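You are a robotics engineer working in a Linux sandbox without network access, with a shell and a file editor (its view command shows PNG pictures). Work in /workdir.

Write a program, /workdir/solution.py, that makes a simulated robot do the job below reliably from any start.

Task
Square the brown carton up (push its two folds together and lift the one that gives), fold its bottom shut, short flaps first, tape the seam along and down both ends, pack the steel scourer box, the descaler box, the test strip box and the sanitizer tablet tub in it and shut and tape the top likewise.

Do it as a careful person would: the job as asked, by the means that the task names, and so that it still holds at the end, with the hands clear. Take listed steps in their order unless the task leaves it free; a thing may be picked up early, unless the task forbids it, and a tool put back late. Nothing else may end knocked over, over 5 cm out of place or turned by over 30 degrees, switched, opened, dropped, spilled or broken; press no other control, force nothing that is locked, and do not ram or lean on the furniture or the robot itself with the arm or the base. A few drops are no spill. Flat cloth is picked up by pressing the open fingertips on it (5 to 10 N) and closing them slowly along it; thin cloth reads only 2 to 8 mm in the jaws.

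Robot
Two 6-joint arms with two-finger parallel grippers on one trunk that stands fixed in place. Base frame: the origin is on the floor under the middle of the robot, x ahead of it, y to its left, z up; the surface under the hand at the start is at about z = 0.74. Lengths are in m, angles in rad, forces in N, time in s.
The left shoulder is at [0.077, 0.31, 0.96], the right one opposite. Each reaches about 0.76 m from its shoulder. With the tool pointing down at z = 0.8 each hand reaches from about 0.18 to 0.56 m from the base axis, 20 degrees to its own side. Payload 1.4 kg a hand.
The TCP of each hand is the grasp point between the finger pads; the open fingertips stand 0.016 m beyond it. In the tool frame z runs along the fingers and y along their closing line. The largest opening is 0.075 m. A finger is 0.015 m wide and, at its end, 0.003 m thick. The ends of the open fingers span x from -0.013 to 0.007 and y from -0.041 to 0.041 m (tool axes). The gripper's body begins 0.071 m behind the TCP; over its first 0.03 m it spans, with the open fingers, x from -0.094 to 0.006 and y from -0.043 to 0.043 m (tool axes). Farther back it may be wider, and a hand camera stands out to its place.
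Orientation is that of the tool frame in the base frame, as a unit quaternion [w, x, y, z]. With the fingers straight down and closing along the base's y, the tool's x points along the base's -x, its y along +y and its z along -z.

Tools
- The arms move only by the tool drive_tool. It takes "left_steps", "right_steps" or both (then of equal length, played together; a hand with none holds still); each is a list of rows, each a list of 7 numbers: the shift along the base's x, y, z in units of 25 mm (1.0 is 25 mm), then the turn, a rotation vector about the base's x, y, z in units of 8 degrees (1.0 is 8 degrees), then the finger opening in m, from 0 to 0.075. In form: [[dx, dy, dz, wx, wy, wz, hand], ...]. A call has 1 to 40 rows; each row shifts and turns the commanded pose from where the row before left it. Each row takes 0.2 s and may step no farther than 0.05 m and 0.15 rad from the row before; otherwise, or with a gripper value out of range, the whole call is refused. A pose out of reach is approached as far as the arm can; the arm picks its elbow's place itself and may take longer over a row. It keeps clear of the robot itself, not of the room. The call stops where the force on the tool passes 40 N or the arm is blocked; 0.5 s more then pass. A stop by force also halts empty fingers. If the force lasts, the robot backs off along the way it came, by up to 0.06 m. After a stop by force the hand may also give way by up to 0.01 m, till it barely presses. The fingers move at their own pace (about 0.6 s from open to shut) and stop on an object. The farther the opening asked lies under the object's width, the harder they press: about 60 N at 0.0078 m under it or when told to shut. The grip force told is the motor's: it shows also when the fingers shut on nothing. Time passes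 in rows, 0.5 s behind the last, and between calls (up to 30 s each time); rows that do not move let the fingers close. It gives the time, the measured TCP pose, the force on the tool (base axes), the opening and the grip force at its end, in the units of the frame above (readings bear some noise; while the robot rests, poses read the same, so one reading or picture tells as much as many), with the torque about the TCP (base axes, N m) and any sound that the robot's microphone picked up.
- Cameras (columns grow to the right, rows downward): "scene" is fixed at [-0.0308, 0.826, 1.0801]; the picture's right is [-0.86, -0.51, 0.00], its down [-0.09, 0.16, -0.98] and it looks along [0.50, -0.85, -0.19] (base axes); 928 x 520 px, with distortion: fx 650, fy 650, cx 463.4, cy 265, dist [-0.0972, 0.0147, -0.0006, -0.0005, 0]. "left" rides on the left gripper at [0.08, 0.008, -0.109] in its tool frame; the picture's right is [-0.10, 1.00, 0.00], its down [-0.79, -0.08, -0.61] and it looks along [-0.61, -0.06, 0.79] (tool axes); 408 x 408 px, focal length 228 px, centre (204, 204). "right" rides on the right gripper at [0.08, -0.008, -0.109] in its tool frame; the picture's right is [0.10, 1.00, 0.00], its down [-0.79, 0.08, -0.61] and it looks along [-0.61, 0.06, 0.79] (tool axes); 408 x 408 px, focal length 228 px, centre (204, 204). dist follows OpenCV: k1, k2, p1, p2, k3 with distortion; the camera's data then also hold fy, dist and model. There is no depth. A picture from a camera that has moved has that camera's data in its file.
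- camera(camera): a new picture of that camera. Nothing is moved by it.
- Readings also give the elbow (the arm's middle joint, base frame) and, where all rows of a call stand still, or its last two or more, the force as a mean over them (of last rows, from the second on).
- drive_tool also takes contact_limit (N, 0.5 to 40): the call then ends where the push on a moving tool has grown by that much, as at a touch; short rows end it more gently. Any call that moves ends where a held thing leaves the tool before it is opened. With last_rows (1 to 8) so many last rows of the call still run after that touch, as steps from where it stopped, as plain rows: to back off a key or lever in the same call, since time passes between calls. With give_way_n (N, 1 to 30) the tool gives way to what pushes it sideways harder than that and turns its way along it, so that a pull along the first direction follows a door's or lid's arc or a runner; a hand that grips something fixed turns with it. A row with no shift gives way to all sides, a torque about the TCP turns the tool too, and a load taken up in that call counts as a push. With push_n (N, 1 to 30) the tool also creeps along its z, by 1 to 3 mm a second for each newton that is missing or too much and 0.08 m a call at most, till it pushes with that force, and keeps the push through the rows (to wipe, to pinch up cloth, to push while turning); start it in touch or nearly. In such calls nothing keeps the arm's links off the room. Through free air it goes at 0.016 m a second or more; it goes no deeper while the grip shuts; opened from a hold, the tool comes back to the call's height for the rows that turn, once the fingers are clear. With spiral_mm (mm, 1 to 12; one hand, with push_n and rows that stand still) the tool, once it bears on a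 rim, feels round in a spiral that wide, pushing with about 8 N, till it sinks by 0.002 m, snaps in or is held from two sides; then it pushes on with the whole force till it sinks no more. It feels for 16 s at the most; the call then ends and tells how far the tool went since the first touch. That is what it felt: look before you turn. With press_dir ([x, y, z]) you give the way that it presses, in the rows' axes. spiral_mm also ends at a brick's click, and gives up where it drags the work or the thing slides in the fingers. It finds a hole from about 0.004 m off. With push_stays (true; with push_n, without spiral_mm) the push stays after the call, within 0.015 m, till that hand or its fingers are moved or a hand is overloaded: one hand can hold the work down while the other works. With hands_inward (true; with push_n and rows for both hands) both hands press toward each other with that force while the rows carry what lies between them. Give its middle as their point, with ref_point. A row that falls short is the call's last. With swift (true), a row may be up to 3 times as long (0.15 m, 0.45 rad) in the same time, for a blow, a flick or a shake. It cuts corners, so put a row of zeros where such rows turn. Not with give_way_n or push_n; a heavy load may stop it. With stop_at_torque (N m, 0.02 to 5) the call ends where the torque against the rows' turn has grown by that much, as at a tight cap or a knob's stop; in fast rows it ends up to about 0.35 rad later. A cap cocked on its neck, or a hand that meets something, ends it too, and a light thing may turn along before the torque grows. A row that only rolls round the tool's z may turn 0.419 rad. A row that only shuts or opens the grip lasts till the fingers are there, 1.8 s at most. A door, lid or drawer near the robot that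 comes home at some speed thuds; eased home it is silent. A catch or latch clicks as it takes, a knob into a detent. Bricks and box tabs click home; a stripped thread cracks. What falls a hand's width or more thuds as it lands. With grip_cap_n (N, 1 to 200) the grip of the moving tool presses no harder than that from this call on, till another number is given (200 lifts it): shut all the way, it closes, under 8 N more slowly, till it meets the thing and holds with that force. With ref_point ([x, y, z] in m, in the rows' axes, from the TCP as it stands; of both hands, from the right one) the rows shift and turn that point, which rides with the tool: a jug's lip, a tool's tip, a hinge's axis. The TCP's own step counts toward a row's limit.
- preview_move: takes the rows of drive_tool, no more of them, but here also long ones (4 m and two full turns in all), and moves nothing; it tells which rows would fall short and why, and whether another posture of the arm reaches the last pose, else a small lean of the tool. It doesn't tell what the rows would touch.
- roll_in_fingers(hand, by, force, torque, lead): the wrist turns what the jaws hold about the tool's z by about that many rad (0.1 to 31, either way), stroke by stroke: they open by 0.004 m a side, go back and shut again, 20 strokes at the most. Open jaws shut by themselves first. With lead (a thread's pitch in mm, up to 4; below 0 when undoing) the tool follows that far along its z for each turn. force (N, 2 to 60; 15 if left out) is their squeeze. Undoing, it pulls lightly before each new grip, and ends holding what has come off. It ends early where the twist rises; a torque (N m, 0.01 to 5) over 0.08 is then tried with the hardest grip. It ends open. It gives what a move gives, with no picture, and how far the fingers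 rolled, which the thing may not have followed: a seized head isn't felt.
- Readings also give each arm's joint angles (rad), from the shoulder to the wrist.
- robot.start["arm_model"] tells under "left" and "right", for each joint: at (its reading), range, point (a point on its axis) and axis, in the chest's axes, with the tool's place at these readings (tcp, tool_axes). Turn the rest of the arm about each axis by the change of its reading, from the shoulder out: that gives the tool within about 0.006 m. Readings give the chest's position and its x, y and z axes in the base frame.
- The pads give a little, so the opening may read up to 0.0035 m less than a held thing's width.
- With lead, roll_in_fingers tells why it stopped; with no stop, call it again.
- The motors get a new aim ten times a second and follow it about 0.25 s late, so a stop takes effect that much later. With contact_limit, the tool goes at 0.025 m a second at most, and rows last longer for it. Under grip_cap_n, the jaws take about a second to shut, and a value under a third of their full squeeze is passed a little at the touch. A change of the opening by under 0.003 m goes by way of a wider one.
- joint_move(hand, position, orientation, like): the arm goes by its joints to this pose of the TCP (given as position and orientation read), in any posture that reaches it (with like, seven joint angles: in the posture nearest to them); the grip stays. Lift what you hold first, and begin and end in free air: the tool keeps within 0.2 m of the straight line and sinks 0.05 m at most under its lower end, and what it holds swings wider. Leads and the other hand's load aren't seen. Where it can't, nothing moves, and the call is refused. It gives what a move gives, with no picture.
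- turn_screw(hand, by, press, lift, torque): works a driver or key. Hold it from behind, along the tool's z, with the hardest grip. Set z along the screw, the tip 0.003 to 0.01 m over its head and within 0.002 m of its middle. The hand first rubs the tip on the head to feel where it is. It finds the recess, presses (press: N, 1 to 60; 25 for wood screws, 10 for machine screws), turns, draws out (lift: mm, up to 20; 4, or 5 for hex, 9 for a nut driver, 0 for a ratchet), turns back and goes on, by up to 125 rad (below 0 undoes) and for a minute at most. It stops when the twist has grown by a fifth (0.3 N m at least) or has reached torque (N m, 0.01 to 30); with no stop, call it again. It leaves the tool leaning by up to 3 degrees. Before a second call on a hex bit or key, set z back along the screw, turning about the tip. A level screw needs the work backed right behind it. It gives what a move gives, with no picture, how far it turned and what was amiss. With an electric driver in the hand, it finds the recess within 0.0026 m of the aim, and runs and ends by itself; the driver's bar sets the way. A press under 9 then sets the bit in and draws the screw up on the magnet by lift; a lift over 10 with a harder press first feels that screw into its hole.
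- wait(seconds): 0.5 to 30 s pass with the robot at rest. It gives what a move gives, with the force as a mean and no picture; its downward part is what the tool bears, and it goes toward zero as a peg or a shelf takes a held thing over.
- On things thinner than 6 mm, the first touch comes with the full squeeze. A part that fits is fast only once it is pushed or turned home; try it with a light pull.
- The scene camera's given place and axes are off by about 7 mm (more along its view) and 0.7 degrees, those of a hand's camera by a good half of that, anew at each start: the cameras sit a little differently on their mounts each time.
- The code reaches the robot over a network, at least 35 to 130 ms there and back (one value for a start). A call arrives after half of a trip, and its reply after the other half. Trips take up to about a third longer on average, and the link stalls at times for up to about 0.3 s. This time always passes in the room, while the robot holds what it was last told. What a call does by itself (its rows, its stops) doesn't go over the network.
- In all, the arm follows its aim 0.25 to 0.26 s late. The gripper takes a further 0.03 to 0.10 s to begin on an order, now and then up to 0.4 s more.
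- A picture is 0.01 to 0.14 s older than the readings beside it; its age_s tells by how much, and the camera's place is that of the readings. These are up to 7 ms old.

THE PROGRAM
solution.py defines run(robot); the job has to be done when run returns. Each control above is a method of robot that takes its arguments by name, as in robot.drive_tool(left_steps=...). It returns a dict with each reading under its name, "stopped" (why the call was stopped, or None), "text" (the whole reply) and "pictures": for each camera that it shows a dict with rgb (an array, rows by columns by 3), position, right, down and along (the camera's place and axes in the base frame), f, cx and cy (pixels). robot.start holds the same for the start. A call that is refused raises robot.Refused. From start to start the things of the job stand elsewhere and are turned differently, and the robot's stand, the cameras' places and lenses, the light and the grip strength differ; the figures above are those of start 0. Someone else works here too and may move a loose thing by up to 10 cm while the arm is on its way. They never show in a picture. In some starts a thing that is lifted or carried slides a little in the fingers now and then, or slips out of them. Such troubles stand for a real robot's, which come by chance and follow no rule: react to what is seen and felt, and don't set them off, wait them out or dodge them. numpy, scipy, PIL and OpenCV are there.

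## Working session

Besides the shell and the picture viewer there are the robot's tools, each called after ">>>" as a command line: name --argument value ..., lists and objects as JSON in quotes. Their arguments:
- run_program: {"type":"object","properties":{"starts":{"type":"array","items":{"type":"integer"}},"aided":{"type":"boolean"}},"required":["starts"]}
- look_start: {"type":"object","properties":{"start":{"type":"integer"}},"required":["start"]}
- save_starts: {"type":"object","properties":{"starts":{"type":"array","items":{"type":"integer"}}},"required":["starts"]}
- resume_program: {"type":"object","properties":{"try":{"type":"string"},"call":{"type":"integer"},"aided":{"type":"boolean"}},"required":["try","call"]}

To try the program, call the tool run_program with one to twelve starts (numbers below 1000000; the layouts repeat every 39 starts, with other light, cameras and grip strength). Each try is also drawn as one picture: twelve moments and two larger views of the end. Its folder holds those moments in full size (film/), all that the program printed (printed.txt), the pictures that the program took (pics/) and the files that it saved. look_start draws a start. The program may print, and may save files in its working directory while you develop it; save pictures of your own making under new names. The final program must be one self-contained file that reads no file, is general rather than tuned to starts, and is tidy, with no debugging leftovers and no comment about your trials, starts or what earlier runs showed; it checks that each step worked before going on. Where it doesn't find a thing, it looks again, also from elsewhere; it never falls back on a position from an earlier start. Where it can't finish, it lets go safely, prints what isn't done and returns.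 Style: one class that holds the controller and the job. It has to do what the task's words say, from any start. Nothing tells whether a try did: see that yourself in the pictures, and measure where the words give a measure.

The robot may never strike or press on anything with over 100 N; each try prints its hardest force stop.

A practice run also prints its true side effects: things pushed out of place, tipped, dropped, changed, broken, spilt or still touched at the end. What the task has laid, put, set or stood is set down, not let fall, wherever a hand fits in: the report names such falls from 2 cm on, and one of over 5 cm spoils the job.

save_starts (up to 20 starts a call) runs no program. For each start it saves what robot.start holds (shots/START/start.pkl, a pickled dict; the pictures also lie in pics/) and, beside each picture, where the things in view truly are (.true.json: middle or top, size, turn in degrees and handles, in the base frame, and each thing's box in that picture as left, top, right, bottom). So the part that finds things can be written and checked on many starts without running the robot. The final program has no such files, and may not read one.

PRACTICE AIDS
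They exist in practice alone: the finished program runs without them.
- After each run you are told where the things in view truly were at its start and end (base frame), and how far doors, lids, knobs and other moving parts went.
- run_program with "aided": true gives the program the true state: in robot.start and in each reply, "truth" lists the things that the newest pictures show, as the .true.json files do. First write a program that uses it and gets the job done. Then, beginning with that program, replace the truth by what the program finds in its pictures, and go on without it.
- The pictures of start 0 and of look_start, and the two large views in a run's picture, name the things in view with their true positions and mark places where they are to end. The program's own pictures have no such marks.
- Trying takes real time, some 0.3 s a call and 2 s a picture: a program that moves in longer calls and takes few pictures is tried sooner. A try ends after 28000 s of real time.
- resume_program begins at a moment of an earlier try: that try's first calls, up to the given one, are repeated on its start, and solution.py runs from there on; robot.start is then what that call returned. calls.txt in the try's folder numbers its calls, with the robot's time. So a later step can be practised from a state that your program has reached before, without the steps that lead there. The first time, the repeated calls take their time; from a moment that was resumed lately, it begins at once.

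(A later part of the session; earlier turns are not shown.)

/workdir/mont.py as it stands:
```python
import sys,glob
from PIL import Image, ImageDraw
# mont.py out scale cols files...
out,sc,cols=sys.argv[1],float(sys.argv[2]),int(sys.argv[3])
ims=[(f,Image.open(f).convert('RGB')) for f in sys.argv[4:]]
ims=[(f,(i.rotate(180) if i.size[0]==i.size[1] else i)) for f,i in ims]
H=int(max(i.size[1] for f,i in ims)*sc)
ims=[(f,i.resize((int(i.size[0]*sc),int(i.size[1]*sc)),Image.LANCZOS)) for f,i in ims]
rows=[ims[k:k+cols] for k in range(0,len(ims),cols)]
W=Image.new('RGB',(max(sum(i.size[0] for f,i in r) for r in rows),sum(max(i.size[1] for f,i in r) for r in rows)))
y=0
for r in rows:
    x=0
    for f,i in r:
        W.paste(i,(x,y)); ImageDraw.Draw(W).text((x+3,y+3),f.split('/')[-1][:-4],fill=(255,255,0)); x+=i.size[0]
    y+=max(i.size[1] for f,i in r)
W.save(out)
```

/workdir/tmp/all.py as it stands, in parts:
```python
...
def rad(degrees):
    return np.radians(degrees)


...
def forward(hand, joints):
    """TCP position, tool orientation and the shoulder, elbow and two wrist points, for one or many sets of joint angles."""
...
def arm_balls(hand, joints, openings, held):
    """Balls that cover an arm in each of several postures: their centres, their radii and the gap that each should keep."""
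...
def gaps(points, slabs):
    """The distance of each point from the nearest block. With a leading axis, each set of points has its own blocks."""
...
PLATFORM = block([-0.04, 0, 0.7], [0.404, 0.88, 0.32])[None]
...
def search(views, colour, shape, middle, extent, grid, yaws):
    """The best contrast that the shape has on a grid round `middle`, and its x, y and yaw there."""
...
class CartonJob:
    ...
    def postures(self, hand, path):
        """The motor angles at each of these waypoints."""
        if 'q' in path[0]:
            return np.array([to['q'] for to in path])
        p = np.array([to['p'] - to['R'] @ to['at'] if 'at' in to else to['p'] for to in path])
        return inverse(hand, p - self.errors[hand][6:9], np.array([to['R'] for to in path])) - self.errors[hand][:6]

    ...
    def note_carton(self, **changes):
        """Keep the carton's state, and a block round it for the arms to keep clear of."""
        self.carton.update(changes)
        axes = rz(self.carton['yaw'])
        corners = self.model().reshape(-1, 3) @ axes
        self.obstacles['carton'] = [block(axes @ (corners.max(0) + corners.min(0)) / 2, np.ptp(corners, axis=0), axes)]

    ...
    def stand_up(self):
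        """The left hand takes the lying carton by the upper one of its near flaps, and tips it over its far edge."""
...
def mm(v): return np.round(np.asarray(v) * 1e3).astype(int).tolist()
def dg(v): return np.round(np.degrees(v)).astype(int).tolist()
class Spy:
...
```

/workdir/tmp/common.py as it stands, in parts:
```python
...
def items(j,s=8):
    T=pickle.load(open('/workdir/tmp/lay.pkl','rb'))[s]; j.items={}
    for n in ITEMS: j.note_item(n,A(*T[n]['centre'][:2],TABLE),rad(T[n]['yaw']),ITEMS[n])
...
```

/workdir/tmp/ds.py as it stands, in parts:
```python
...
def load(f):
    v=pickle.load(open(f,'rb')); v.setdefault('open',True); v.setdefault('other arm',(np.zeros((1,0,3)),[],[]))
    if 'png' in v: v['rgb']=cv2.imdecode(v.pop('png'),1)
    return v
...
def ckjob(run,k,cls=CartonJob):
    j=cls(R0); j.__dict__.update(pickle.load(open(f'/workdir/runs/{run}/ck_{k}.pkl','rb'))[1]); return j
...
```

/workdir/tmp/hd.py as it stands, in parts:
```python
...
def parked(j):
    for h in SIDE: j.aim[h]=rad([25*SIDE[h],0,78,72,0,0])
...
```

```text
truly, at the start (base frame, m): steel scourer box middle [0.348, 0.128, 0.762], turned -85.0 degrees; brown carton inside top [0.305, -0.199, 0.828], turned -74.0 degrees; descaler box middle [0.537, 0.026, 0.758], turned -72.0 degrees; test strip box middle [0.356, 0.026, 0.753], turned 152.0 degrees; sanitizer tablet tub middle [0.712, 0.075, 0.762], turned 91.0 degrees; brown carton left wall middle [0.343, -0.151, 0.749], turned to 2.0 degrees (shut 90.0, open 0.0); brown carton left bottom flap middle [0.252, -0.177, 0.749], turned to 0.0 degrees (shut 90.0, open 0.0); brown carton front bottom flap middle [0.258, -0.212, 0.742], turned to 0.0 degrees (shut 90.0, open 0.0); brown carton left top flap middle [0.435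, -0.125, 0.749], turned to 0.0 degrees (shut 90.0, open 0.0); brown carton front top flap middle [0.448, -0.158, 0.742], turned to 0.0 degrees (shut 90.0, open 0.0); brown carton back wall middle [0.4, -0.348, 0.752], turned to 178.0 degrees (shut 90.0, open 0.0); blue tea towel middle [0.432, 0.302, 0.764], its own corners [[0.37, 0.398, 0.742], [0.388, 0.267, 0.741], [0.412, 0.2, 0.742], [0.568, 0.381, 0.742]], 27% lying open; brown carton back bottom flap middle [0.305, -0.376, 0.752], turned to 0.0 degrees (shut 90.0, open 0.0); brown carton back top flap middle [0.495, -0.321, 0.752], turned to 0.0 degrees (shut 90.0, open 0.0); carton leaflet middle [0.737, -0.195, 0.873], turned -82.0 degrees; red tape gun middle [0.521, -0.521, 0.769], turned -8.0 degrees
truly, at the end (base frame, m): brown carton middle [0.405, -0.204, 0.742], turned 108.0 degrees; steel scourer box middle [0.348, 0.128, 0.762], turned -85.0 degrees; descaler box middle [0.537, 0.026, 0.758], turned -72.0 degrees; test strip box middle [0.356, 0.026, 0.753], turned 152.0 degrees; sanitizer tablet tub middle [0.712, 0.075, 0.762], turned 91.0 degrees; brown carton back top flap middle [0.309, -0.228, 0.914], turned to 1.6 degrees (shut 90.0, open 0.0); brown carton right wall middle [0.366, -0.085, 0.829], turned to 87.8 degrees (shut 90.0, open 0.0); brown carton back wall middle [0.403, -0.198, 0.915], turned to 92.2 degrees (shut 90.0, open 0.0); brown carton right top flap middle [0.276, -0.114, 0.828], turned to -0.0 degrees (shut 90.0, open 0.0); brown carton back bottom flap middle [0.456, -0.181, 0.872], turned to 90.1 degrees (shut 90.0, open 0.0); brown carton left top flap middle [0.351, -0.346, 0.829], turned to -0.0 degrees (shut 90.0, open 0.0); brown carton front top flap middle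 [0.311, -0.234, 0.742], turned to 0.1 degrees (shut 90.0, open 0.0); brown carton left wall middle [0.442, -0.317, 0.829], turned to 87.8 degrees (shut 90.0, open 0.0); brown carton front bottom flap middle [0.457, -0.187, 0.785], turned to 90.4 degrees (shut 90.0, open 0.0); blue tea towel middle [0.432, 0.302, 0.764], its own corners [[0.37, 0.398, 0.742], [0.388, 0.267, 0.741], [0.412, 0.2, 0.742], [0.568, 0.381, 0.742]], 27% lying open
truly, parts that move: brown carton left wall turns from 90 (shut) to 0 (open) degrees: 2 at the start, 2 to 134.9 on the way, 87.8 at the end; brown carton left bottom flap turns from 90 (shut) to 0 (open) degrees: 0 at the start, 0 to 162.8 on the way, 97.1 at the end; brown carton front bottom flap turns from 90 (shut) to 0 (open) degrees: 0 at the start, 0 to 90.5 on the way, 90.4 at the end; brown carton left top flap turns from 90 (shut) to 0 (open) degrees: 0 at the start, 0 to 0 on the way, -0 at the end; brown carton front top flap turns from 90 (shut) to 0 (open) degrees: 0 at the start, -1.1 to 2.2 on the way, 0.1 at the end; brown carton back wall turns from 90 (shut) to 0 (open) degrees: 178 at the start, 45.1 to 178 on the way, 92.2 at the end; brown carton back bottom flap turns from 90 (shut) to 0 (open) degrees: 0 at the start, -9 to 90.4 on the way, 90.1 at the end; brown carton back top flap turns from 90 (shut) to 0 (open) degrees: 0 at the start, -0.3 to 3 on the way, 1.6 at the end
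221 stand_up Trouble: a move was stopped (out of reach).
231 stand_up Trouble: a move was stopped (out of reach).
242 stand_up Trouble: a move was stopped (out of reach).
252 stand_up Trouble: a move was stopped (out of reach).
END 260 standing it upright Failed('the carton does not turn over')

start 16: the program ran to its end; ended at 357 s after 182 calls; force stops 0; side effects: tape gun is still touched; picture: runs/066_start16/film.png
truly, at the start (base frame, m): brown carton middle [0.468, -0.086, 0.742], turned -83.0 degrees; steel scourer box middle [0.255, -0.062, 0.762], turned 60.0 degrees; brown carton inside top [0.419, -0.092, 0.828], turned -83.0 degrees; descaler box middle [0.629, 0.106, 0.758], turned 1.0 degrees; test strip box middle [0.274, 0.116, 0.753], turned 153.0 degrees; sanitizer tablet tub middle [0.525, 0.151, 0.762], turned 75.0 degrees; brown carton back bottom flap middle [0.39, -0.266, 0.752], turned to 0.0 degrees (shut 90.0, open 0.0); brown carton front bottom flap middle [0.37, -0.098, 0.742], turned to 0.0 degrees (shut 90.0, open 0.0); brown carton left bottom flap middle [0.369, -0.062, 0.749], turned to 0.0 degrees (shut 90.0, open 0.0); brown carton back wall middle [0.488, -0.254, 0.752], turned to 178.0 degrees (shut 90.0, open 0.0); brown carton left wall middle [0.464, -0.051, 0.749], turned to 2.0 degrees (shut 90.0, open 0.0); blue tea towel middle [0.382, 0.352, 0.764], its own corners [[0.32, 0.448, 0.742], [0.338, 0.317, 0.741], [0.362, 0.25, 0.742], [0.518, 0.431, 0.742]], 27% lying open; brown carton back top flap middle [0.586, -0.243, 0.752], turned to 0.0 degrees (shut 90.0, open 0.0); brown carton front top flap middle [0.566, -0.074, 0.742], turned to 0.0 degrees (shut 90.0, open 0.0); brown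 carton left top flap middle [0.558, -0.039, 0.749], turned to 0.0 degrees (shut 90.0, open 0.0); red tape gun middle [0.472, -0.453, 0.769], turned 5.0 degrees
truly, at the end (base frame, m): brown carton middle [0.348, -0.243, 0.881], turned -76.0 degrees; steel scourer box middle [0.25, -0.062, 0.762], turned 63.0 degrees; brown carton inside top [0.432, -0.222, 0.931], turned -76.0 degrees; descaler box middle [0.629, 0.106, 0.758], turned 1.0 degrees; test strip box middle [0.274, 0.116, 0.753], turned 153.0 degrees; sanitizer tablet tub middle [0.448, 0.139, 0.763], turned 76.0 degrees; red tape gun middle [0.455, -0.319, 1.146], turned -59.0 degrees; brown carton left bottom flap middle [0.412, -0.149, 0.927], turned to 98.8 degrees (shut 90.0, open 0.0); brown carton left wall middle [0.403, -0.107, 0.881], turned to 87.7 degrees (shut 90.0, open 0.0); brown carton back bottom flap middle [0.484, -0.215, 0.962], turned to 54.5 degrees (shut 90.0, open 0.0); brown carton front bottom flap middle [0.382, -0.235, 0.963], turned to 53.8 degrees (shut 90.0, open 0.0); brown carton right bottom flap middle [0.454, -0.301, 0.934], turned to 89.3 degrees (shut 90.0, open 0.0); brown carton right wall middle [0.463, -0.343, 0.881], turned to 87.7 degrees (shut 90.0, open 0.0); brown carton back wall middle [0.518, -0.207, 0.881], turned to 92.3 degrees (shut 90.0, open 0.0); brown carton left top flap middle [0.403, -0.107, 0.787], turned to -0.0 degrees (shut 90.0, open 0.0); brown carton back top flap middle [0.517, -0.207, 0.783], turned to 0.9 degrees (shut 90.0, open 0.0)
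truly, parts that move: brown carton back bottom flap turns from 90 (shut) to 0 (open) degrees: 0 at the start, -9 to 90.3 on the way, 54.5 at the end; brown carton front bottom flap turns from 90 (shut) to 0 (open) degrees: 0 at the start, -1.3 to 90.3 on the way, 53.8 at the end; brown carton left bottom flap turns from 90 (shut) to 0 (open) degrees: 0 at the start, 0 to 163.5 on the way, 98.8 at the end; brown carton back wall turns from 90 (shut) to 0 (open) degrees: 178 at the start, 45 to 178 on the way, 92.3 at the end; brown carton left wall turns from 90 (shut) to 0 (open) degrees: 2 at the start, 2 to 135 on the way, 87.7 at the end; brown carton back top flap turns from 90 (shut) to 0 (open) degrees: 0 at the start, 0 to 3.1 on the way, 0.9 at the end; brown carton front top flap turns from 90 (shut) to 0 (open) degrees: 0 at the start, -1 to 2.2 on the way, 0.6 at the end; brown carton left top flap turns from 90 (shut) to 0 (open) degrees: 0 at the start, 0 to 0 on the way, -0 at the end
130 tape_seam Trouble: the tape does not hold the flaps.
153 tape_seam Trouble: the tape does not hold the flaps.
176 tape_seam Trouble: the tape does not hold the flaps.
END 182 taping its bottom Failed('a step has failed three times')

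start 19: the program ran to its end; ended at 225 s after 97 calls; force stops 0; side effects: carton is still touched; picture: runs/066_start19/film.png
truly, at the start (base frame, m): brown carton middle [0.409, -0.07, 0.742], turned -70.0 degrees; steel scourer box middle [0.315, 0.126, 0.762], turned -169.0 degrees; brown carton inside top [0.363, -0.087, 0.828], turned -70.0 degrees; descaler box middle [0.445, 0.158, 0.758], turned -52.0 degrees; test strip box middle [0.546, 0.154, 0.753], turned 81.0 degrees; sanitizer tablet tub middle [0.647, 0.135, 0.762], turned 1.0 degrees; brown carton left bottom flap middle [0.308, -0.07, 0.749], turned to 0.0 degrees (shut 90.0, open 0.0); brown carton front bottom flap middle [0.316, -0.104, 0.742], turned to 0.0 degrees (shut 90.0, open 0.0); brown carton left wall middle [0.397, -0.037, 0.749], turned to 2.0 degrees (shut 90.0, open 0.0); brown carton back bottom flap middle [0.374, -0.264, 0.752], turned to 0.0 degrees (shut 90.0, open 0.0); brown carton back wall middle [0.467, -0.23, 0.752], turned to 178.0 degrees (shut 90.0, open 0.0); brown carton left top flap middle [0.486, -0.005, 0.749], turned to 0.0 degrees (shut 90.0, open 0.0); brown carton front top flap middle [0.502, -0.036, 0.742], turned to 0.0 degrees (shut 90.0, open 0.0); brown carton right bottom flap middle [0.39, -0.295, 0.745], turned to -0.0 degrees (shut 90.0, open 0.0); brown carton back top flap middle [0.56, -0.196, 0.752], turned to 0.0 degrees (shut 90.0, open 0.0); brown carton right top flap middle [0.568, -0.23, 0.745], turned to -0.0 degrees (shut 90.0, open 0.0)
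truly, at the end (base frame, m): brown carton middle [0.199, -0.236, 0.877], turned -71.0 degrees; brown carton inside top [0.28, -0.208, 0.929], turned -71.0 degrees; brown carton front bottom flap middle [0.224, -0.227, 0.965], turned to 42.3 degrees (shut 90.0, open 0.0); brown carton right bottom flap middle [0.32, -0.332, 0.975], turned to -0.0 degrees (shut 90.0, open 0.0); brown carton back bottom flap middle [0.365, -0.197, 0.981], turned to 1.5 degrees (shut 90.0, open 0.0); brown carton left bottom flap middle [0.242, -0.099, 0.974], turned to -2.0 degrees (shut 90.0, open 0.0); brown carton right wall middle [0.323, -0.331, 0.88], turned to 84.4 degrees (shut 90.0, open 0.0); brown carton back wall middle [0.368, -0.196, 0.882], turned to 95.6 degrees (shut 90.0, open 0.0); brown carton left wall middle [0.245, -0.1, 0.879], turned to 84.4 degrees (shut 90.0, open 0.0); brown carton front top flap middle [0.201, -0.236, 0.778], turned to -1.8 degrees (shut 90.0, open 0.0); brown carton right top flap middle [0.325, -0.33, 0.785], turned to 1.3 degrees (shut 90.0, open 0.0); brown carton back top flap middle [0.372, -0.195, 0.783], turned to -1.2 degrees (shut 90.0, open 0.0); brown carton left top flap middle [0.248, -0.1, 0.784], turned to 0.1 degrees (shut 90.0, open 0.0); red tape gun middle [0.382, -0.568, 0.769], turned 41.0 degrees
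truly, parts that move: brown carton left bottom flap turns from 90 (shut) to 0 (open) degrees: 0 at the start, -2 to 0 on the way, -2 at the end; brown carton front bottom flap turns from 90 (shut) to 0 (open) degrees: 0 at the start, 0 to 81.7 on the way, 42.3 at the end; brown carton left wall turns from 90 (shut) to 0 (open) degrees: 2 at the start, 2 to 135 on the way, 84.4 at the end; brown carton back bottom flap turns from 90 (shut) to 0 (open) degrees: 0 at the start, -7.9 to 13.1 on the way, 1.5 at the end; brown carton back wall turns from 90 (shut) to 0 (open) degrees: 178 at the start, 45 to 178 on the way, 95.6 at the end; brown carton left top flap turns from 90 (shut) to 0 (open) degrees: 0 at the start, 0 to 0.6 on the way, 0.1 at the end; brown carton front top flap turns from 90 (shut) to 0 (open) degrees: 0 at the start, -2 to 7.1 on the way, -1.8 at the end; brown carton right bottom flap turns from 90 (shut) to 0 (open) degrees: -0 at the start, -0 to -0 on the way, -0 at the end
END 97 folding its bottom shut Failed('the carton cannot be made out')

start 25: the program ran to its end; ended at 221 s after 93 calls; force stops 0; side effects: none; picture: runs/066_start25/film.png
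truly, at the start (base frame, m): brown carton middle [0.306, -0.004, 0.742], turned -81.0 degrees; steel scourer box middle [0.275, 0.208, 0.762], turned 102.0 degrees; brown carton inside top [0.257, -0.011, 0.828], turned -81.0 degrees; descaler box middle [0.639, 0.211, 0.758], turned 98.0 degrees; test strip box middle [0.369, 0.237, 0.753], turned -56.0 degrees; sanitizer tablet tub middle [0.5, 0.185, 0.762], turned -10.0 degrees; brown carton left wall middle [0.301, 0.031, 0.749], turned to 2.0 degrees (shut 90.0, open 0.0); brown carton left bottom flap middle [0.207, 0.016, 0.749], turned to 0.0 degrees (shut 90.0, open 0.0); brown carton front bottom flap middle [0.209, -0.019, 0.742], turned to 0.0 degrees (shut 90.0, open 0.0); blue tea towel middle [0.382, 0.452, 0.764], its own corners [[0.32, 0.548, 0.742], [0.338, 0.417, 0.741], [0.362, 0.35, 0.742], [0.518, 0.531, 0.742]], 27% lying open; brown carton back wall middle [0.333, -0.171, 0.752], turned to 178.0 degrees (shut 90.0, open 0.0); brown carton back bottom flap middle [0.235, -0.187, 0.752], turned to 0.0 degrees (shut 90.0, open 0.0); brown carton left top flap middle [0.394, 0.046, 0.749], turned to 0.0 degrees (shut 90.0, open 0.0); brown carton front top flap middle [0.404, 0.012, 0.742], turned to 0.0 degrees (shut 90.0, open 0.0); brown carton back top flap middle [0.431, -0.156, 0.752], turned to 0.0 degrees (shut 90.0, open 0.0); red tape gun middle [0.413, -0.382, 0.769], turned -3.0 degrees
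truly, at the end (base frame, m): brown carton middle [0.373, -0.024, 0.742], turned -86.0 degrees; steel scourer box middle [0.275, 0.208, 0.762], turned 102.0 degrees; brown carton inside top [0.323, -0.027, 0.828], turned -86.0 degrees; descaler box middle [0.639, 0.211, 0.758], turned 98.0 degrees; test strip box middle [0.369, 0.237, 0.753], turned -56.0 degrees; sanitizer tablet tub middle [0.5, 0.185, 0.762], turned -10.0 degrees; brown carton back bottom flap middle [0.278, -0.094, 0.902], turned to 1.4 degrees (shut 90.0, open 0.0); brown carton back wall middle [0.377, -0.088, 0.903], turned to 112.4 degrees (shut 90.0, open 0.0); brown carton right bottom flap middle [0.288, -0.183, 0.821], turned to -0.0 degrees (shut 90.0, open 0.0); brown carton back top flap middle [0.475, -0.082, 0.903], turned to 0.0 degrees (shut 90.0, open 0.0); brown carton right top flap middle [0.477, -0.171, 0.821], turned to -0.0 degrees (shut 90.0, open 0.0); brown carton left bottom flap middle [0.272, 0.06, 0.823], turned to 0.0 degrees (shut 90.0, open 0.0); brown carton left wall middle [0.367, 0.066, 0.823], turned to 67.6 degrees (shut 90.0, open 0.0); brown carton front bottom flap middle [0.274, -0.03, 0.743], turned to 1.2 degrees (shut 90.0, open 0.0); brown carton left top flap middle [0.462, 0.072, 0.823], turned to 0.0 degrees (shut 90.0, open 0.0)
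truly, parts that move: brown carton left wall turns from 90 (shut) to 0 (open) degrees: 2 at the start, 2 to 135 on the way, 67.6 at the end; brown carton left bottom flap turns from 90 (shut) to 0 (open) degrees: 0 at the start, 0 to 0 on the way, 0 at the end; brown carton front bottom flap turns from 90 (shut) to 0 (open) degrees: 0 at the start, 0 to 4.1 on the way, 1.2 at the end; brown carton back wall turns from 90 (shut) to 0 (open) degrees: 178 at the start, 45 to 178 on the way, 112.4 at the end; brown carton back bottom flap turns from 90 (shut) to 0 (open) degrees: 0 at the start, 0 to 8.8 on the way, 1.4 at the end; brown carton left top flap turns from 90 (shut) to 0 (open) degrees: 0 at the start, 0 to 0 on the way, 0 at the end; brown carton front top flap turns from 90 (shut) to 0 (open) degrees: 0 at the start, 0 to 0.1 on the way, 0 at the end; brown carton back top flap turns from 90 (shut) to 0 (open) degrees: 0 at the start, 0 to 0 on the way, 0 at the end
68 stand_up Trouble: the flap is not in the fingers.
81 stand_up Trouble: the flap is not in the fingers.
END 93 turning its bottom up Failed('the carton cannot be made out')

start 29: the program ran to its end; ended at 994 s after 497 calls; force stops 0; side effects: none; picture: runs/066_start29/film.png
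truly, at the start (base frame, m): steel scourer box middle [0.348, 0.096, 0.762], turned 107.0 degrees; brown carton inside top [0.505, -0.121, 0.828], turned -124.0 degrees; descaler box middle [0.575, 0.098, 0.758], turned -128.0 degrees; test strip box middle [0.471, 0.094, 0.753], turned -123.0 degrees; sanitizer tablet tub middle [0.709, 0.046, 0.762], turned -125.0 degrees; brown carton back bottom flap middle [0.37, -0.235, 0.752], turned to 0.0 degrees (shut 90.0, open 0.0); brown carton right bottom flap middle [0.353, -0.266, 0.745], turned to -0.0 degrees (shut 90.0, open 0.0); brown carton back wall middle [0.452, -0.29, 0.752], turned to 178.0 degrees (shut 90.0, open 0.0); brown carton front bottom flap middle [0.464, -0.094, 0.742], turned to 0.0 degrees (shut 90.0, open 0.0); brown carton left bottom flap middle [0.487, -0.067, 0.749], turned to 0.0 degrees (shut 90.0, open 0.0); blue tea towel middle [0.482, 0.352, 0.764], its own corners [[0.42, 0.448, 0.742], [0.438, 0.317, 0.741], [0.462, 0.25, 0.742], [0.618, 0.431, 0.742]], 27% lying open; brown carton left wall middle [0.566, -0.12, 0.749], turned to 2.0 degrees (shut 90.0, open 0.0); brown carton back top flap middle [0.534, -0.345, 0.752], turned to 0.0 degrees (shut 90.0, open 0.0); brown carton front top flap middle [0.629, -0.204, 0.742], turned to 0.0 degrees (shut 90.0, open 0.0); brown carton left top flap middle [0.645, -0.172, 0.749], turned to 0.0 degrees (shut 90.0, open 0.0)
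truly, at the end (base frame, m): brown carton middle [0.494, -0.161, 0.797], turned -72.0 degrees; brown carton right top flap middle [0.436, -0.263, 0.849], turned to 89.9 degrees (shut 90.0, open 0.0); brown carton right wall middle [0.449, -0.304, 0.797], turned to 89.6 degrees (shut 90.0, open 0.0); brown carton back top flap middle [0.371, -0.202, 0.853], turned to 90.1 degrees (shut 90.0, open 0.0); brown carton front top flap middle [0.453, -0.174, 0.853], turned to 90.2 degrees (shut 90.0, open 0.0); brown carton back wall middle [0.329, -0.215, 0.797], turned to 90.4 degrees (shut 90.0, open 0.0); blue tea towel middle [0.482, 0.352, 0.764], its own corners [[0.42, 0.448, 0.742], [0.438, 0.317, 0.741], [0.462, 0.25, 0.742], [0.618, 0.431, 0.742]], 27% lying open; red tape gun middle [0.554, -0.487, 0.769], turned 4.0 degrees; brown carton left top flap middle [0.388, -0.113, 0.849], turned to 89.9 degrees (shut 90.0, open 0.0)
truly, parts that move: brown carton back bottom flap turns from 90 (shut) to 0 (open) degrees: 0 at the start, -5.4 to 90.4 on the way, 90 at the end; brown carton right bottom flap turns from 90 (shut) to 0 (open) degrees: -0 at the start, -0 to 158.4 on the way, 89.7 at the end; brown carton back wall turns from 90 (shut) to 0 (open) degrees: 178 at the start, 45 to 178 on the way, 90.4 at the end; brown carton front bottom flap turns from 90 (shut) to 0 (open) degrees: 0 at the start, -1.4 to 90.6 on the way, 90.1 at the end; brown carton left bottom flap turns from 90 (shut) to 0 (open) degrees: 0 at the start, 0 to 168.7 on the way, 89.7 at the end; brown carton left wall turns from 90 (shut) to 0 (open) degrees: 2 at the start, 2 to 135 on the way, 89.6 at the end; brown carton back top flap turns from 90 (shut) to 0 (open) degrees: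 0 at the start, -8.7 to 90.3 on the way, 90.1 at the end; brown carton front top flap turns from 90 (shut) to 0 (open) degrees: 0 at the start, -2.4 to 90.3 on the way, 90.2 at the end
290 pack_next Trouble: the sanitizer tablet tub is not where it was.
299 pack_next Trouble: the sanitizer tablet tub is not where it was.
done 497

start 32: the program ran to its end; ended at 361 s after 201 calls; force stops 1, the hardest at 40 N; side effects: scourer box on the floor; picture: runs/066_start32/film.png
truly, at the start (base frame, m): steel scourer box middle [0.241, 0.044, 0.762], turned -86.0 degrees; brown carton inside top [0.281, -0.178, 0.828], turned -65.0 degrees; descaler box middle [0.481, 0.042, 0.758], turned -20.0 degrees; test strip box middle [0.357, 0.085, 0.753], turned 67.0 degrees; sanitizer tablet tub middle [0.632, 0.037, 0.762], turned -92.0 degrees; blue tea towel middle [0.382, 0.302, 0.764], its own corners [[0.32, 0.398, 0.742], [0.337, 0.267, 0.741], [0.362, 0.201, 0.742], [0.518, 0.382, 0.742]], 27% lying open; brown carton left wall middle [0.311, -0.125, 0.749], turned to 2.0 degrees (shut 90.0, open 0.0); brown carton left bottom flap middle [0.226, -0.165, 0.749], turned to 0.0 degrees (shut 90.0, open 0.0); brown carton front bottom flap middle [0.237, -0.199, 0.742], turned to 0.0 degrees (shut 90.0, open 0.0); brown carton left top flap middle [0.397, -0.085, 0.749], turned to 0.0 degrees (shut 90.0, open 0.0); brown carton front top flap middle [0.416, -0.115, 0.742], turned to 0.0 degrees (shut 90.0, open 0.0); brown carton back wall middle [0.398, -0.31, 0.752], turned to 178.0 degrees (shut 90.0, open 0.0); brown carton back bottom flap middle [0.309, -0.352, 0.752], turned to 0.0 degrees (shut 90.0, open 0.0); brown carton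 right wall middle [0.413, -0.342, 0.745], turned to 2.0 degrees (shut 90.0, open 0.0); brown carton right bottom flap middle [0.327, -0.383, 0.745], turned to -0.0 degrees (shut 90.0, open 0.0); brown carton back top flap middle [0.488, -0.269, 0.752], turned to 0.0 degrees (shut 90.0, open 0.0)
truly, at the end (base frame, m): brown carton middle [0.318, 0.031, 0.742], turned -65.0 degrees; brown carton inside top [0.273, 0.01, 0.828], turned -65.0 degrees; descaler box middle [0.51, 0.06, 0.758], turned -44.0 degrees; test strip box middle [0.327, 0.195, 0.753], turned 29.0 degrees; sanitizer tablet tub middle [0.632, 0.037, 0.762], turned -92.0 degrees; brown carton back bottom flap middle [0.297, -0.155, 0.805], turned to 0.1 degrees (shut 90.0, open 0.0); brown carton left top flap middle [0.386, 0.109, 0.775], turned to 0.0 degrees (shut 90.0, open 0.0); brown carton left wall middle [0.301, 0.068, 0.775], turned to 20.6 degrees (shut 90.0, open 0.0); brown carton right bottom flap middle [0.318, -0.191, 0.772], turned to -0.0 degrees (shut 90.0, open 0.0); brown carton back wall middle [0.386, -0.113, 0.805], turned to 159.4 degrees (shut 90.0, open 0.0); brown carton front top flap middle [0.407, 0.073, 0.742], turned to 0.4 degrees (shut 90.0, open 0.0); brown carton left bottom flap middle [0.215, 0.027, 0.775], turned to 0.8 degrees (shut 90.0, open 0.0); blue tea towel middle [0.382, 0.302, 0.764], its own corners [[0.32, 0.398, 0.742], [0.337, 0.267, 0.741], [0.363, 0.21, 0.741], [0.518, 0.382, 0.742]], 27% lying open; brown carton right wall middle [0.404, -0.15, 0.772], turned to 20.6 degrees (shut 90.0, open 0.0); brown carton back top flap middle [0.476, -0.071, 0.805], turned to -0.1 degrees (shut 90.0, open 0.0); brown carton front bottom flap middle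 [0.229, -0.011, 0.742], turned to 0.3 degrees (shut 90.0, open 0.0)
truly, parts that move: brown carton left wall turns from 90 (shut) to 0 (open) degrees: 2 at the start, 2 to 87.5 on the way, 20.6 at the end; brown carton left bottom flap turns from 90 (shut) to 0 (open) degrees: 0 at the start, 0 to 10.4 on the way, 0.8 at the end; brown carton front bottom flap turns from 90 (shut) to 0 (open) degrees: 0 at the start, -0.3 to 0.3 on the way, 0.3 at the end; brown carton left top flap turns from 90 (shut) to 0 (open) degrees: 0 at the start, 0 to 0 on the way, 0 at the end; brown carton front top flap turns from 90 (shut) to 0 (open) degrees: 0 at the start, 0 to 0.4 on the way, 0.4 at the end; brown carton back wall turns from 90 (shut) to 0 (open) degrees: 178 at the start, 92.5 to 178 on the way, 159.4 at the end; brown carton back bottom flap turns from 90 (shut) to 0 (open) degrees: 0 at the start, 0 to 0.1 on the way, 0.1 at the end; brown carton right wall turns from 90 (shut) to 0 (open) degrees: 2 at the start, 2 to 87.5 on the way, 20.6 at the end
58 square_up Trouble: a move was stopped (stopped in row 9 (left hand): the force on the tool passed its limit at 40 N (the readings are from after the stop); the commanded pose is now the measured one).
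115 square_up Trouble: the fold does not give.
168 square_up Trouble: the fold does not give.
END 201 squaring the carton up Failed('the carton does not stay square')

start 37: the program ran to its end; ended at 766 s after 369 calls; force stops 0; side effects: none; picture: runs/066_start37/film.png
truly, at the start (base frame, m): brown carton middle [0.407, -0.02, 0.742], turned -66.0 degrees; steel scourer box middle [0.335, 0.198, 0.762], turned 70.0 degrees; brown carton inside top [0.362, -0.04, 0.828], turned -66.0 degrees; descaler box middle [0.487, 0.2, 0.758], turned -79.0 degrees; test strip box middle [0.415, 0.21, 0.753], turned -94.0 degrees; sanitizer tablet tub middle [0.576, 0.108, 0.762], turned 119.0 degrees; brown carton front bottom flap middle [0.317, -0.06, 0.742], turned to 0.0 degrees (shut 90.0, open 0.0); brown carton left bottom flap middle [0.306, -0.026, 0.749], turned to 0.0 degrees (shut 90.0, open 0.0); brown carton back bottom flap middle [0.385, -0.215, 0.752], turned to 0.0 degrees (shut 90.0, open 0.0); brown carton left wall middle [0.393, 0.012, 0.749], turned to 2.0 degrees (shut 90.0, open 0.0); brown carton right bottom flap middle [0.403, -0.246, 0.745], turned to -0.0 degrees (shut 90.0, open 0.0); brown carton back wall middle [0.476, -0.175, 0.752], turned to 178.0 degrees (shut 90.0, open 0.0); brown carton right wall middle [0.49, -0.208, 0.745], turned to 2.0 degrees (shut 90.0, open 0.0); brown carton left top flap middle [0.48, 0.05, 0.749], turned to 0.0 degrees (shut 90.0, open 0.0); brown carton front top flap middle [0.498, 0.02, 0.742], turned to 0.0 degrees (shut 90.0, open 0.0); brown carton back top flap middle [0.566, -0.136, 0.752], turned to 0.0 degrees (shut 90.0, open 0.0)
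truly, at the end (base frame, m): brown carton middle [0.315, -0.229, 0.797], turned 109.0 degrees; steel scourer box middle [0.435, -0.174, 0.77], turned -71.0 degrees; test strip box middle [0.415, 0.21, 0.753], turned -94.0 degrees; sanitizer tablet tub middle [0.576, 0.108, 0.762], turned 119.0 degrees; brown carton front top flap middle [0.314, -0.229, 0.896], turned to -1.5 degrees (shut 90.0, open 0.0); brown carton left top flap middle [0.436, -0.312, 0.892], turned to 0.2 degrees (shut 90.0, open 0.0); brown carton back top flap middle [0.478, -0.165, 0.896], turned to -1.9 degrees (shut 90.0, open 0.0); brown carton right top flap middle [0.355, -0.082, 0.892], turned to 0.3 degrees (shut 90.0, open 0.0); brown carton left wall middle [0.436, -0.312, 0.797], turned to 87.7 degrees (shut 90.0, open 0.0); brown carton back wall middle [0.476, -0.165, 0.797], turned to 92.3 degrees (shut 90.0, open 0.0); brown carton right wall middle [0.355, -0.082, 0.797], turned to 87.7 degrees (shut 90.0, open 0.0); brown carton front bottom flap middle [0.356, -0.215, 0.742], turned to 90.3 degrees (shut 90.0, open 0.0); brown carton left bottom flap middle [0.42, -0.272, 0.746], turned to 90.0 degrees (shut 90.0, open 0.0); brown carton back bottom flap middle [0.436, -0.179, 0.742], turned to 90.2 degrees (shut 90.0, open 0.0); brown carton right bottom flap middle [0.371, -0.122, 0.746], turned to 90.0 degrees (shut 90.0, open 0.0); blue tea towel middle [0.432, 0.452, 0.764], its own corners [[0.37, 0.548, 0.742], [0.388, 0.417, 0.741], [0.412, 0.35, 0.742], [0.568, 0.531, 0.742]], 27% lying open
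truly, parts that move: brown carton front bottom flap turns from 90 (shut) to 0 (open) degrees: 0 at the start, -13.6 to 90.5 on the way, 90.3 at the end; brown carton left bottom flap turns from 90 (shut) to 0 (open) degrees: 0 at the start, 0 to 167.8 on the way, 90 at the end; brown carton back bottom flap turns from 90 (shut) to 0 (open) degrees: 0 at the start, -26 to 90.4 on the way, 90.2 at the end; brown carton left wall turns from 90 (shut) to 0 (open) degrees: 2 at the start, 2 to 135 on the way, 87.7 at the end; brown carton right bottom flap turns from 90 (shut) to 0 (open) degrees: -0 at the start, -0 to 158.1 on the way, 90 at the end; brown carton back wall turns from 90 (shut) to 0 (open) degrees: 178 at the start, 45 to 178 on the way, 92.3 at the end; brown carton right wall turns from 90 (shut) to 0 (open) degrees: 2 at the start, 2 to 135 on the way, 87.7 at the end; brown carton left top flap turns from 90 (shut) to 0 (open) degrees: 0 at the start, 0 to 1.4 on the way, 0.2 at the end
95 fold_long_flaps Trouble: the long flaps catch on the short ones.
130 fold_long_flaps Trouble: the long flaps catch on the short ones.
356 pack_next Trouble: the test strip box is not where it was.
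END 369 packing it Failed('the sanitizer tablet tub cannot be found')
```

```bash
cd /workdir
for s in 0 2 11 13; do echo "#### $s"; awk '/== 6/,0' runs/066_start$s/log.txt | cut -c1-260 | head -18; done
```

```text
#### 0
== 6 standing it upright
   206 plan lay_down 31.3 50.1 29.9 -43.5 13.9 29.8 -43.4 14.1 | 0.02 0.3s 
   208 lay_down 1 2 l [0, 6, -6] r [-1, 1, -1]
   209 lay_down 2 4 l [3, 3, 3] r [6, -2, -1]
   210 lay_down 4 9 l [-14, 3, -8] r [3, 1, -1]
   211 lay_down 9 12 l [2, 0, -3] r [1, 2, -1]
   212 lay_down 12 None l [2, 1, -2] r [1, 2, -2]
   216 carton True 188 0.66 0.4s at [398, -200] [-73, -270, 88] [95, 90, 88, 91] moved [-2, 0] 1
   216    true: err [0, 8] [0, 1] z 0 {'back b': 90, 'front b': 90, 'left b': 100, 'left wall': 88, 'right b': 93}
   217 plan stand_up -0.033 44.3 8.69 | 0.02 0.1s 
  >> 218  left hand out of reach, approached as far as the arm can: row 25 (row 25: the arm would meet the robot's body; short by 0.011 m and 0.035 rad)
   220 FAILED stand_up a move was stopped (out of reach) [('stand_up', 1119), ('approach', 1727), ('approach', 717), ('travel', 733), ('move', 1787), ('move', 530), ('play', 585)]
  >> 223  left hand out of reach, approached as far as the arm can: row 1 (row 1: the arm would meet the other arm; short by 0.009 m and 0.017 rad)
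  >> 227  left hand out of reach, approached as far as the arm can: row 1 (row 1: the arm would meet the other arm; short by 0.015 m and 0.052 rad)
Traceback (most recent call last):
  File "solution.py", line 1807, in run
    try: script(j); print('done', j.robot.n)
         ~~~~~~^^^
#### 2
== 6 standing it upright
   228 plan lay_down 31.3 50.2 29.8 -43.5 13.9 29.7 -43.4 14.1 | 0.02 0.3s 
   230 lay_down 1 2 l [-2, 5, -7] r [-2, 0, 0]
   231 lay_down 2 4 l [1, 1, 4] r [3, -5, 0]
   232 lay_down 4 9 l [-12, 5, -7] r [-2, -1, -3]
   233 lay_down 9 12 l [1, 1, -5] r [0, 2, 0]
   234 lay_down 12 None l [2, -1, -1] r [1, 0, -2]
   238 carton False 122 0.42 0.3s at [366, -201] [-76, -270, 90] [95, 91, 99, 88] moved [0, 0] 0
   238    true: err [6, 2] [-1, 2] z 0 {'back b': 90, 'front b': 90, 'left b': 99, 'left wall': 88, 'right b': 95}
   242 carton True 263 0.71 0.4s at [363, -202] [-75, -270, 87] [90, 91, 98, 86] moved [-3, -1] 2
   242    true: err [3, 1] [0, 0] z 0 {'back b': 90, 'front b': 90, 'left b': 99, 'left wall': 88, 'right b': 95}
   243 plan stand_up -0.0293 42 12.5 | 0.08 0.1s 
  >> 244  left hand out of reach, approached as far as the arm can: row 20 (row 20: the arm would meet the other arm; short by 0.012 m and 0.035 rad)
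   246 FAILED stand_up a move was stopped (out of reach) [('stand_up', 1119), ('approach', 1727), ('approach', 717), ('travel', 733), ('move', 1787), ('move', 530), ('play', 585)]
   253 carton True 172 0.57 0.3s at [363, -200] [-74, -270, 87] [90, 91, 98, 86] moved [0, 2] 1
   253    true: err [3, 3] [1, 0] z 0 {'back b': 90, 'front b': 90, 'left b': 99, 'left wall': 88, 'right b': 95}
   254 plan stand_up -0.0292 42.1 12.5 | 0.08 0.1s 
  >> 255  left hand out of reach, approached as far as the arm can: row 22 (row 22: the arm would meet the other arm; short by 0.017 m and 0.07 rad)
#### 11
== 6 standing it upright
   218 plan lay_down 30.7 50.7 30.1 -43.9 13.8 30.1 -43.6 13.4 | 0.03 0.3s 
   220 lay_down 1 2 l [-2, 4, -2] r [-4, 1, -2]
   221 lay_down 2 4 l [0, 2, 3] r [0, -3, -2]
   222 lay_down 4 9 l [-17, 3, -9] r [-3, 2, -2]
   223 lay_down 9 12 l [-2, 1, -2] r [-5, 2, 0]
   224 lay_down 12 None l [-1, 1, 0] r [-5, 1, 1]
   228 carton True 167 0.59 0.3s at [390, -203] [-75, -270, 88] [87, 90, 85, 92] moved [-10, -3] 0
   228    true: err [-9, 1] [-3, 0] z 0 {'back b': 90, 'front b': 90, 'left b': 98, 'left wall': 88, 'right b': 92}
   229 plan stand_up -0.0352 45.8 9.16 | 0.04 0.1s 
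  >> 230  left hand out of reach, approached as far as the arm can: row 26 (row 26: the arm would meet the robot's body; short by 0.007 m and 0.017 rad)
   232 FAILED stand_up a move was stopped (out of reach) [('stand_up', 1119), ('approach', 1727), ('approach', 717), ('travel', 733), ('move', 1787), ('move', 530), ('play', 585)]
   240 carton True 198 0.73 0.3s at [395, -201] [-73, -270, 87] [92, 90, 88, 92] moved [5, 2] 2
   240    true: err [-4, 3] [-1, -1] z 0 {'back b': 90, 'front b': 90, 'left wall': 88, 'right b': 92}
   241 plan stand_up -0.0348 45.5 9.13 | 0.04 0.1s 
  >> 242  left hand out of reach, approached as far as the arm can: row 25 (row 25: the arm would meet the robot's body; short by 0.01 m and 0.035 rad)
   244 FAILED stand_up a move was stopped (out of reach) [('stand_up', 1119), ('approach', 1727), ('approach', 717), ('travel', 733), ('move', 1787), ('move', 530), ('play', 585)]
   252 carton True 174 0.68 0.3s at [395, -201] [-73, -270, 87] [92, 90, 88, 92] moved [0, 0] 0
#### 13
== 6 standing it upright
   208 plan lay_down 31.3 50.7 29.8 -43.3 14 29.6 -43.3 14.3 | 0.03 0.3s 
   210 lay_down 1 2 l [0, 4, -3] r [-4, 0, -1]
   211 lay_down 2 4 l [2, 0, 3] r [1, -2, 1]
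   212 lay_down 4 9 l [-12, -1, -5] r [3, 0, 2]
   213 lay_down 9 12 l [0, -2, -5] r [-1, 4, 2]
   214 lay_down 12 None l [1, -4, 1] r [1, 2, 0]
   218 carton True 160 0.52 0.4s at [384, -202] [-71, -270, 90] [99, 90, 96, 90] moved [-6, -2] 4
   218    true: err [0, 4] [1, 3] z 0 {'back b': 90, 'front b': 90, 'left b': 97, 'left wall': 88, 'right b': 93}
   219 plan stand_up -0.031 43.2 10.1 | 0.03 0.1s 
  >> 220  left hand out of reach, approached as far as the arm can: row 22 (row 22: the arm would meet the other arm; short by 0.003 m and 0.017 rad)
   221 FAILED stand_up a move was stopped (out of reach) [('stand_up', 1119), ('approach', 1727), ('approach', 717), ('travel', 733), ('move', 1787), ('move', 530), ('play', 585)]
   228 carton True 255 0.83 0.4s at [380, -206] [-71, -270, 88] [99, 90, 95, 90] moved [-3, -4] 0
   228    true: err [-4, 0] [1, 1] z 0 {'back b': 90, 'front b': 90, 'left wall': 88, 'right b': 93}
   229 plan stand_up -0.0308 43.3 10.4 | 0.03 0.1s 
  >> 230  left hand out of reach, approached as far as the arm can: row 22 (row 22: the arm would meet the other arm; short by 0.007 m and 0.017 rad)
   231 FAILED stand_up a move was stopped (out of reach) [('stand_up', 1119), ('approach', 1727), ('approach', 717), ('travel', 733), ('move', 1787), ('move', 530), ('play', 585)]
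  >> 233  left hand out of reach, approached as far as the arm can: row 1 (row 1: the arm would meet the other arm; short by 0.026 m and 0.017 rad)
```

View /workdir/runs/066_start29/film.png

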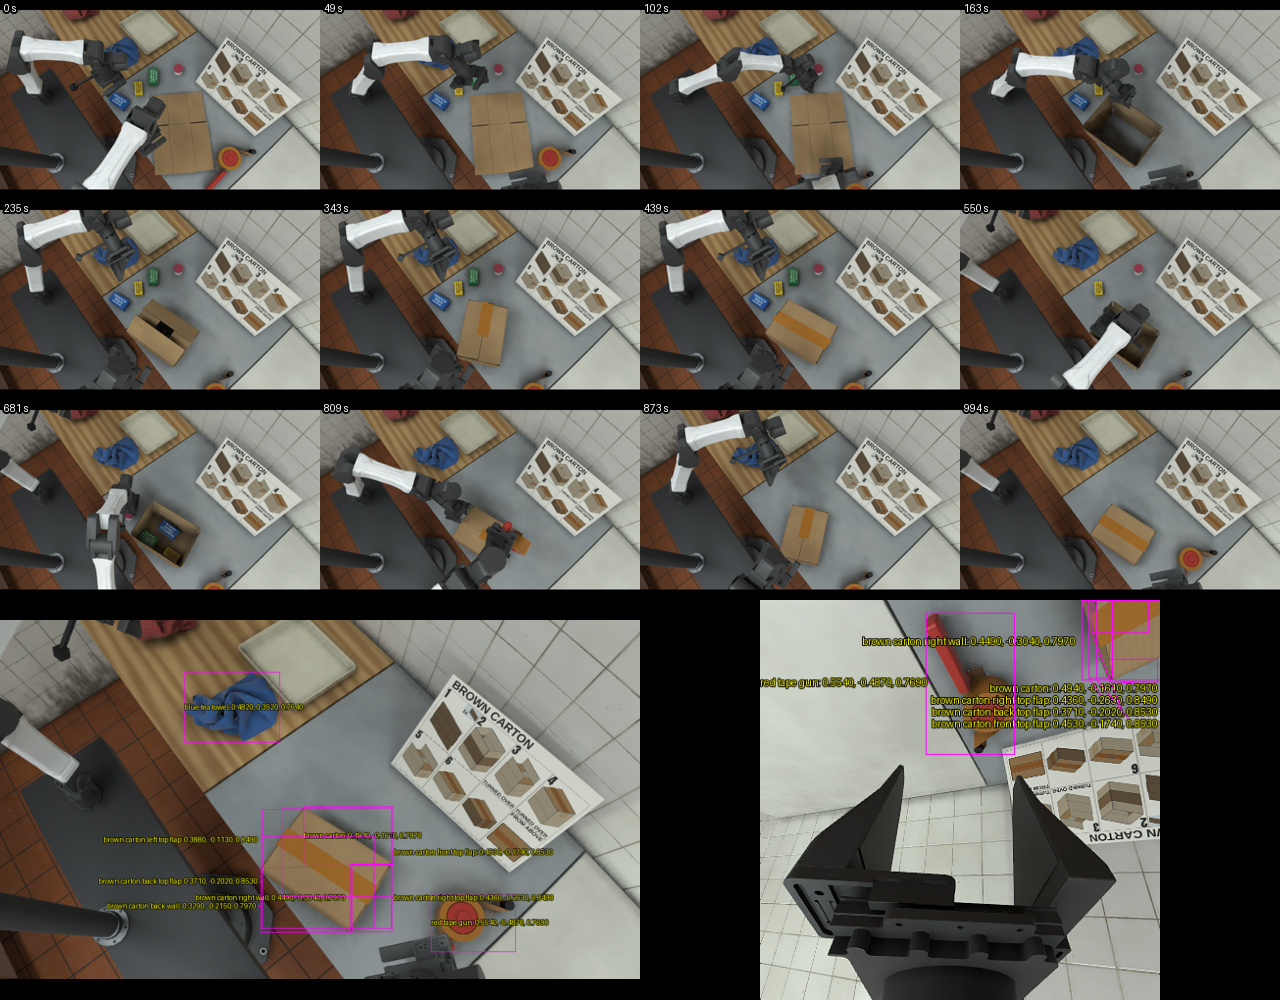

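```bash
cd /workdir; cat > tmp/v3.py <<'E'
exec(open('/workdir/tmp/ds.py').read())
import re
for s,(x,y,yaw) in {0:(398,-200,-73),2:(363,-202,-75),11:(390,-203,-75),13:(384,-202,-71),29:(0,0,0),37:(0,0,0)}.items():
    t=open(f'/workdir/runs/066_start{s}/log.txt').read().split('== 6')[1]
    m=re.search(r'carton True .* at \[(-?\d+), (-?\d+)\] \[(-?\d+), -270',t); x,y,yaw=map(int,m.groups())
    j=ckjob(f'066_start{s}',6,Dev); j.note_carton(x=x/1e3,y=y/1e3,yaw=rad(yaw),roll=-1.5*np.pi); parked(j)
    j.park=lambda *a:None
    class Got(Exception): pass
    def ap(paths): raise Got(paths)
    j.approach=ap; j.robot=Spy(j.robot,0)
    try: j.stand_up()
    except Got as g: paths=g.args[0]
    a=j.postures('left',paths['left'][:1]); c,r,_=arm_balls('left',a,[.075],np.zeros((0,4))); c=c[0]
    db=np.hypot(c[:,0]-.06,c[:,1]+.3)-r; dm=np.hypot(c[:,0],c[:,1])-r; k=db.argmin(); i=dm.argmin(); gp=gaps(c,PLATFORM)-r
    print(s,x,y,yaw,dg(a[0]),'base',mm(db[k]),k,mm(c[k]),'mast',mm(dm[i]),i,mm(c[i]),'plat',mm(gp.min()),gp.argmin(),'wrist',mm(forward('left',a[0])[2][3]),'pitch',mm(forward('left',a[0])[2][2]))
E
python3 tmp/v3.py; ls runs/066_start11/film/; python3 mont.py tmp/o.png 1 2 runs/066_start11/film/1[01]*.png
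```

```text
00_0s.png
01_38s.png
02_66s.png
03_102s.png
04_154s.png
05_185s.png
06_250s.png
07_295s.png
08_378s.png
09_484s.png
10_527s.png
11_569s.pngTraceback (most recent call last):
  File "/workdir/tmp/v3.py", line 10, in <module>
    j.approach=ap; j.robot=Spy(j.robot,0)
                           ~~~^^^^^^^^^^^
  File "/workdir/tmp/all.py", line 1682, in __init__
    def __init__(s, r, n): s.r = r; s.n = n; s.start = r.start; s.Refused = r.Refused; s.last = []; s.t = 0
                                                                            ^^^^^^^^^
AttributeError: type object 'R0' has no attribute 'Refused'
```

View /workdir/shots/8/pics/000_scene.png

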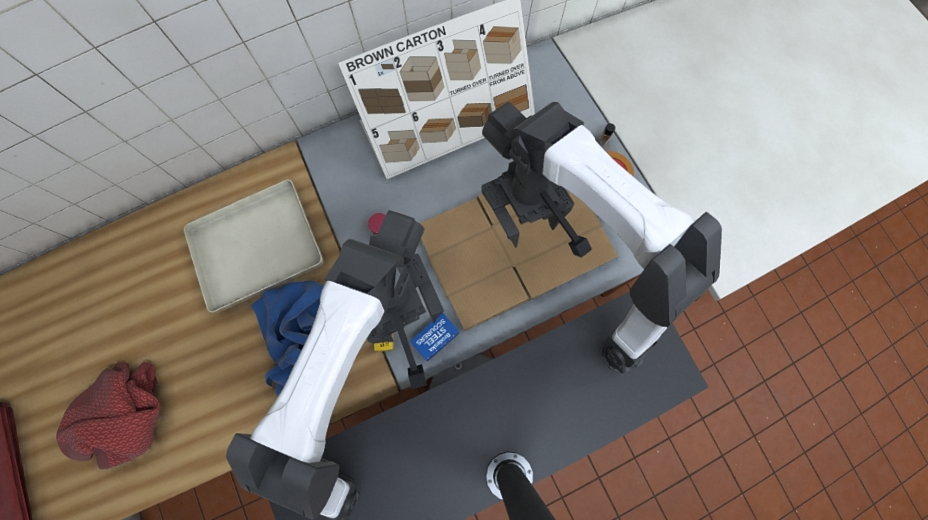

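```bash
cd /workdir; sed -i 's/j.approach=ap; j.robot=Spy(j.robot,0)/j.approach=ap; j.robot=Spy(Fake(s),0)/' tmp/v3.py; python3 tmp/v3.py; python3 - <<'E'
exec(open('/workdir/tmp/ds.py').read())
import json
d=json.load(open('/workdir/shots/8/pics/000_scene.json')); print({k:v for k,v in d.items()})
pos=np.array(d['position']); ax=np.c_[d['right'],d['down'],d['along']]
K=np.array([[d['f'],0,d['cx']],[0,d.get('fy',d['f']),d['cy']],[0,0,1]])
for name,px,z in (('mast',(510,476),.865),('mast edge',(486,476),.865),('rbase',(617,356),.89),('corner',(707,385),.857)):
    u=cv2.undistortPoints(np.array([[px]],float),K,np.array(d.get('dist',[0]*5),float))[0,0]; r=ax@np.r_[u,1]; print(name,mm(pos+r*(z-pos[2])/r[2]))
E
grep -h "would meet" runs/06[0-6]*/log.txt | sed 's/.*>> *[0-9]* *//' | cut -c1-170 | sed 's/row [0-9]*//g; s/short by.*//' | sort | uniq -c
```

```text
0 398 -200 -73 [-93, 43, 106, -47, 65, 66] base 64 21 [109, -242, 916] mast 7 45 [47, -1, 1101] plat 22 18 wrist [40, -150, 961] pitch [43, -78, 976]
2 363 -202 -75 [-95, 39, 105, -32, 65, 58] base 56 21 [80, -236, 922] mast -6 45 [32, 10, 1122] plat 30 18 wrist [18, -144, 976] pitch [24, -76, 1003]
11 390 -203 -75 [-92, 41, 110, -49, 62, 75] base 77 21 [108, -227, 903] mast 8 45 [48, 6, 1101] plat 21 18 wrist [42, -138, 957] pitch [45, -66, 973]
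13 384 -202 -71 [-94, 44, 100, -35, 69, 63] base 57 21 [105, -248, 912] mast 2 45 [41, -8, 1107] plat 24 18 wrist [31, -164, 964] pitch [36, -94, 988]
29 397 -201 -74 [-90, 39, 110, -43, 59, 66] base 85 21 [120, -226, 912] mast 21 44 [59, -12, 1071] plat 23 18 wrist [59, -133, 967] pitch [59, -62, 988]
37 381 -203 -75 [-92, 39, 109, -39, 62, 66] base 80 21 [111, -224, 907] mast 12 44 [50, -14, 1073] plat 22 18 wrist [46, -136, 965] pitch [49, -66, 990]
{'position': [0.1378, 0.0111, 1.7404], 'right': [-0.435, -0.9004, 0.0], 'down': [-0.8651, 0.4179, -0.2776], 'along': [0.2499, -0.1207, -0.9607], 'f': 438.0, 'cx': 463.4, 'cy': 265.0, 'fy': 438.0, 'dist': [-0.0972, 0.0147, -0.0006, -0.0005, 0], 'model': 'radial', 'age_s': 0.026}
mast [-42, 1, 865]
mast edge [-22, 41, 865]
rbase [64, -284, 890]
corner [-73, -433, 857]
     18 left hand out of reach, approached as far as the arm can:  (: the arm would meet the other arm; 
      9 left hand out of reach, approached as far as the arm can:  (: the arm would meet the robot's body; 
      1 left hand would fall short:  (: the arm would meet the robot's body; 
      1 right hand would fall short: , 21, 22, 23, 24, 25, 26, 27, 28 (: the arm would meet the robot's body; 
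```

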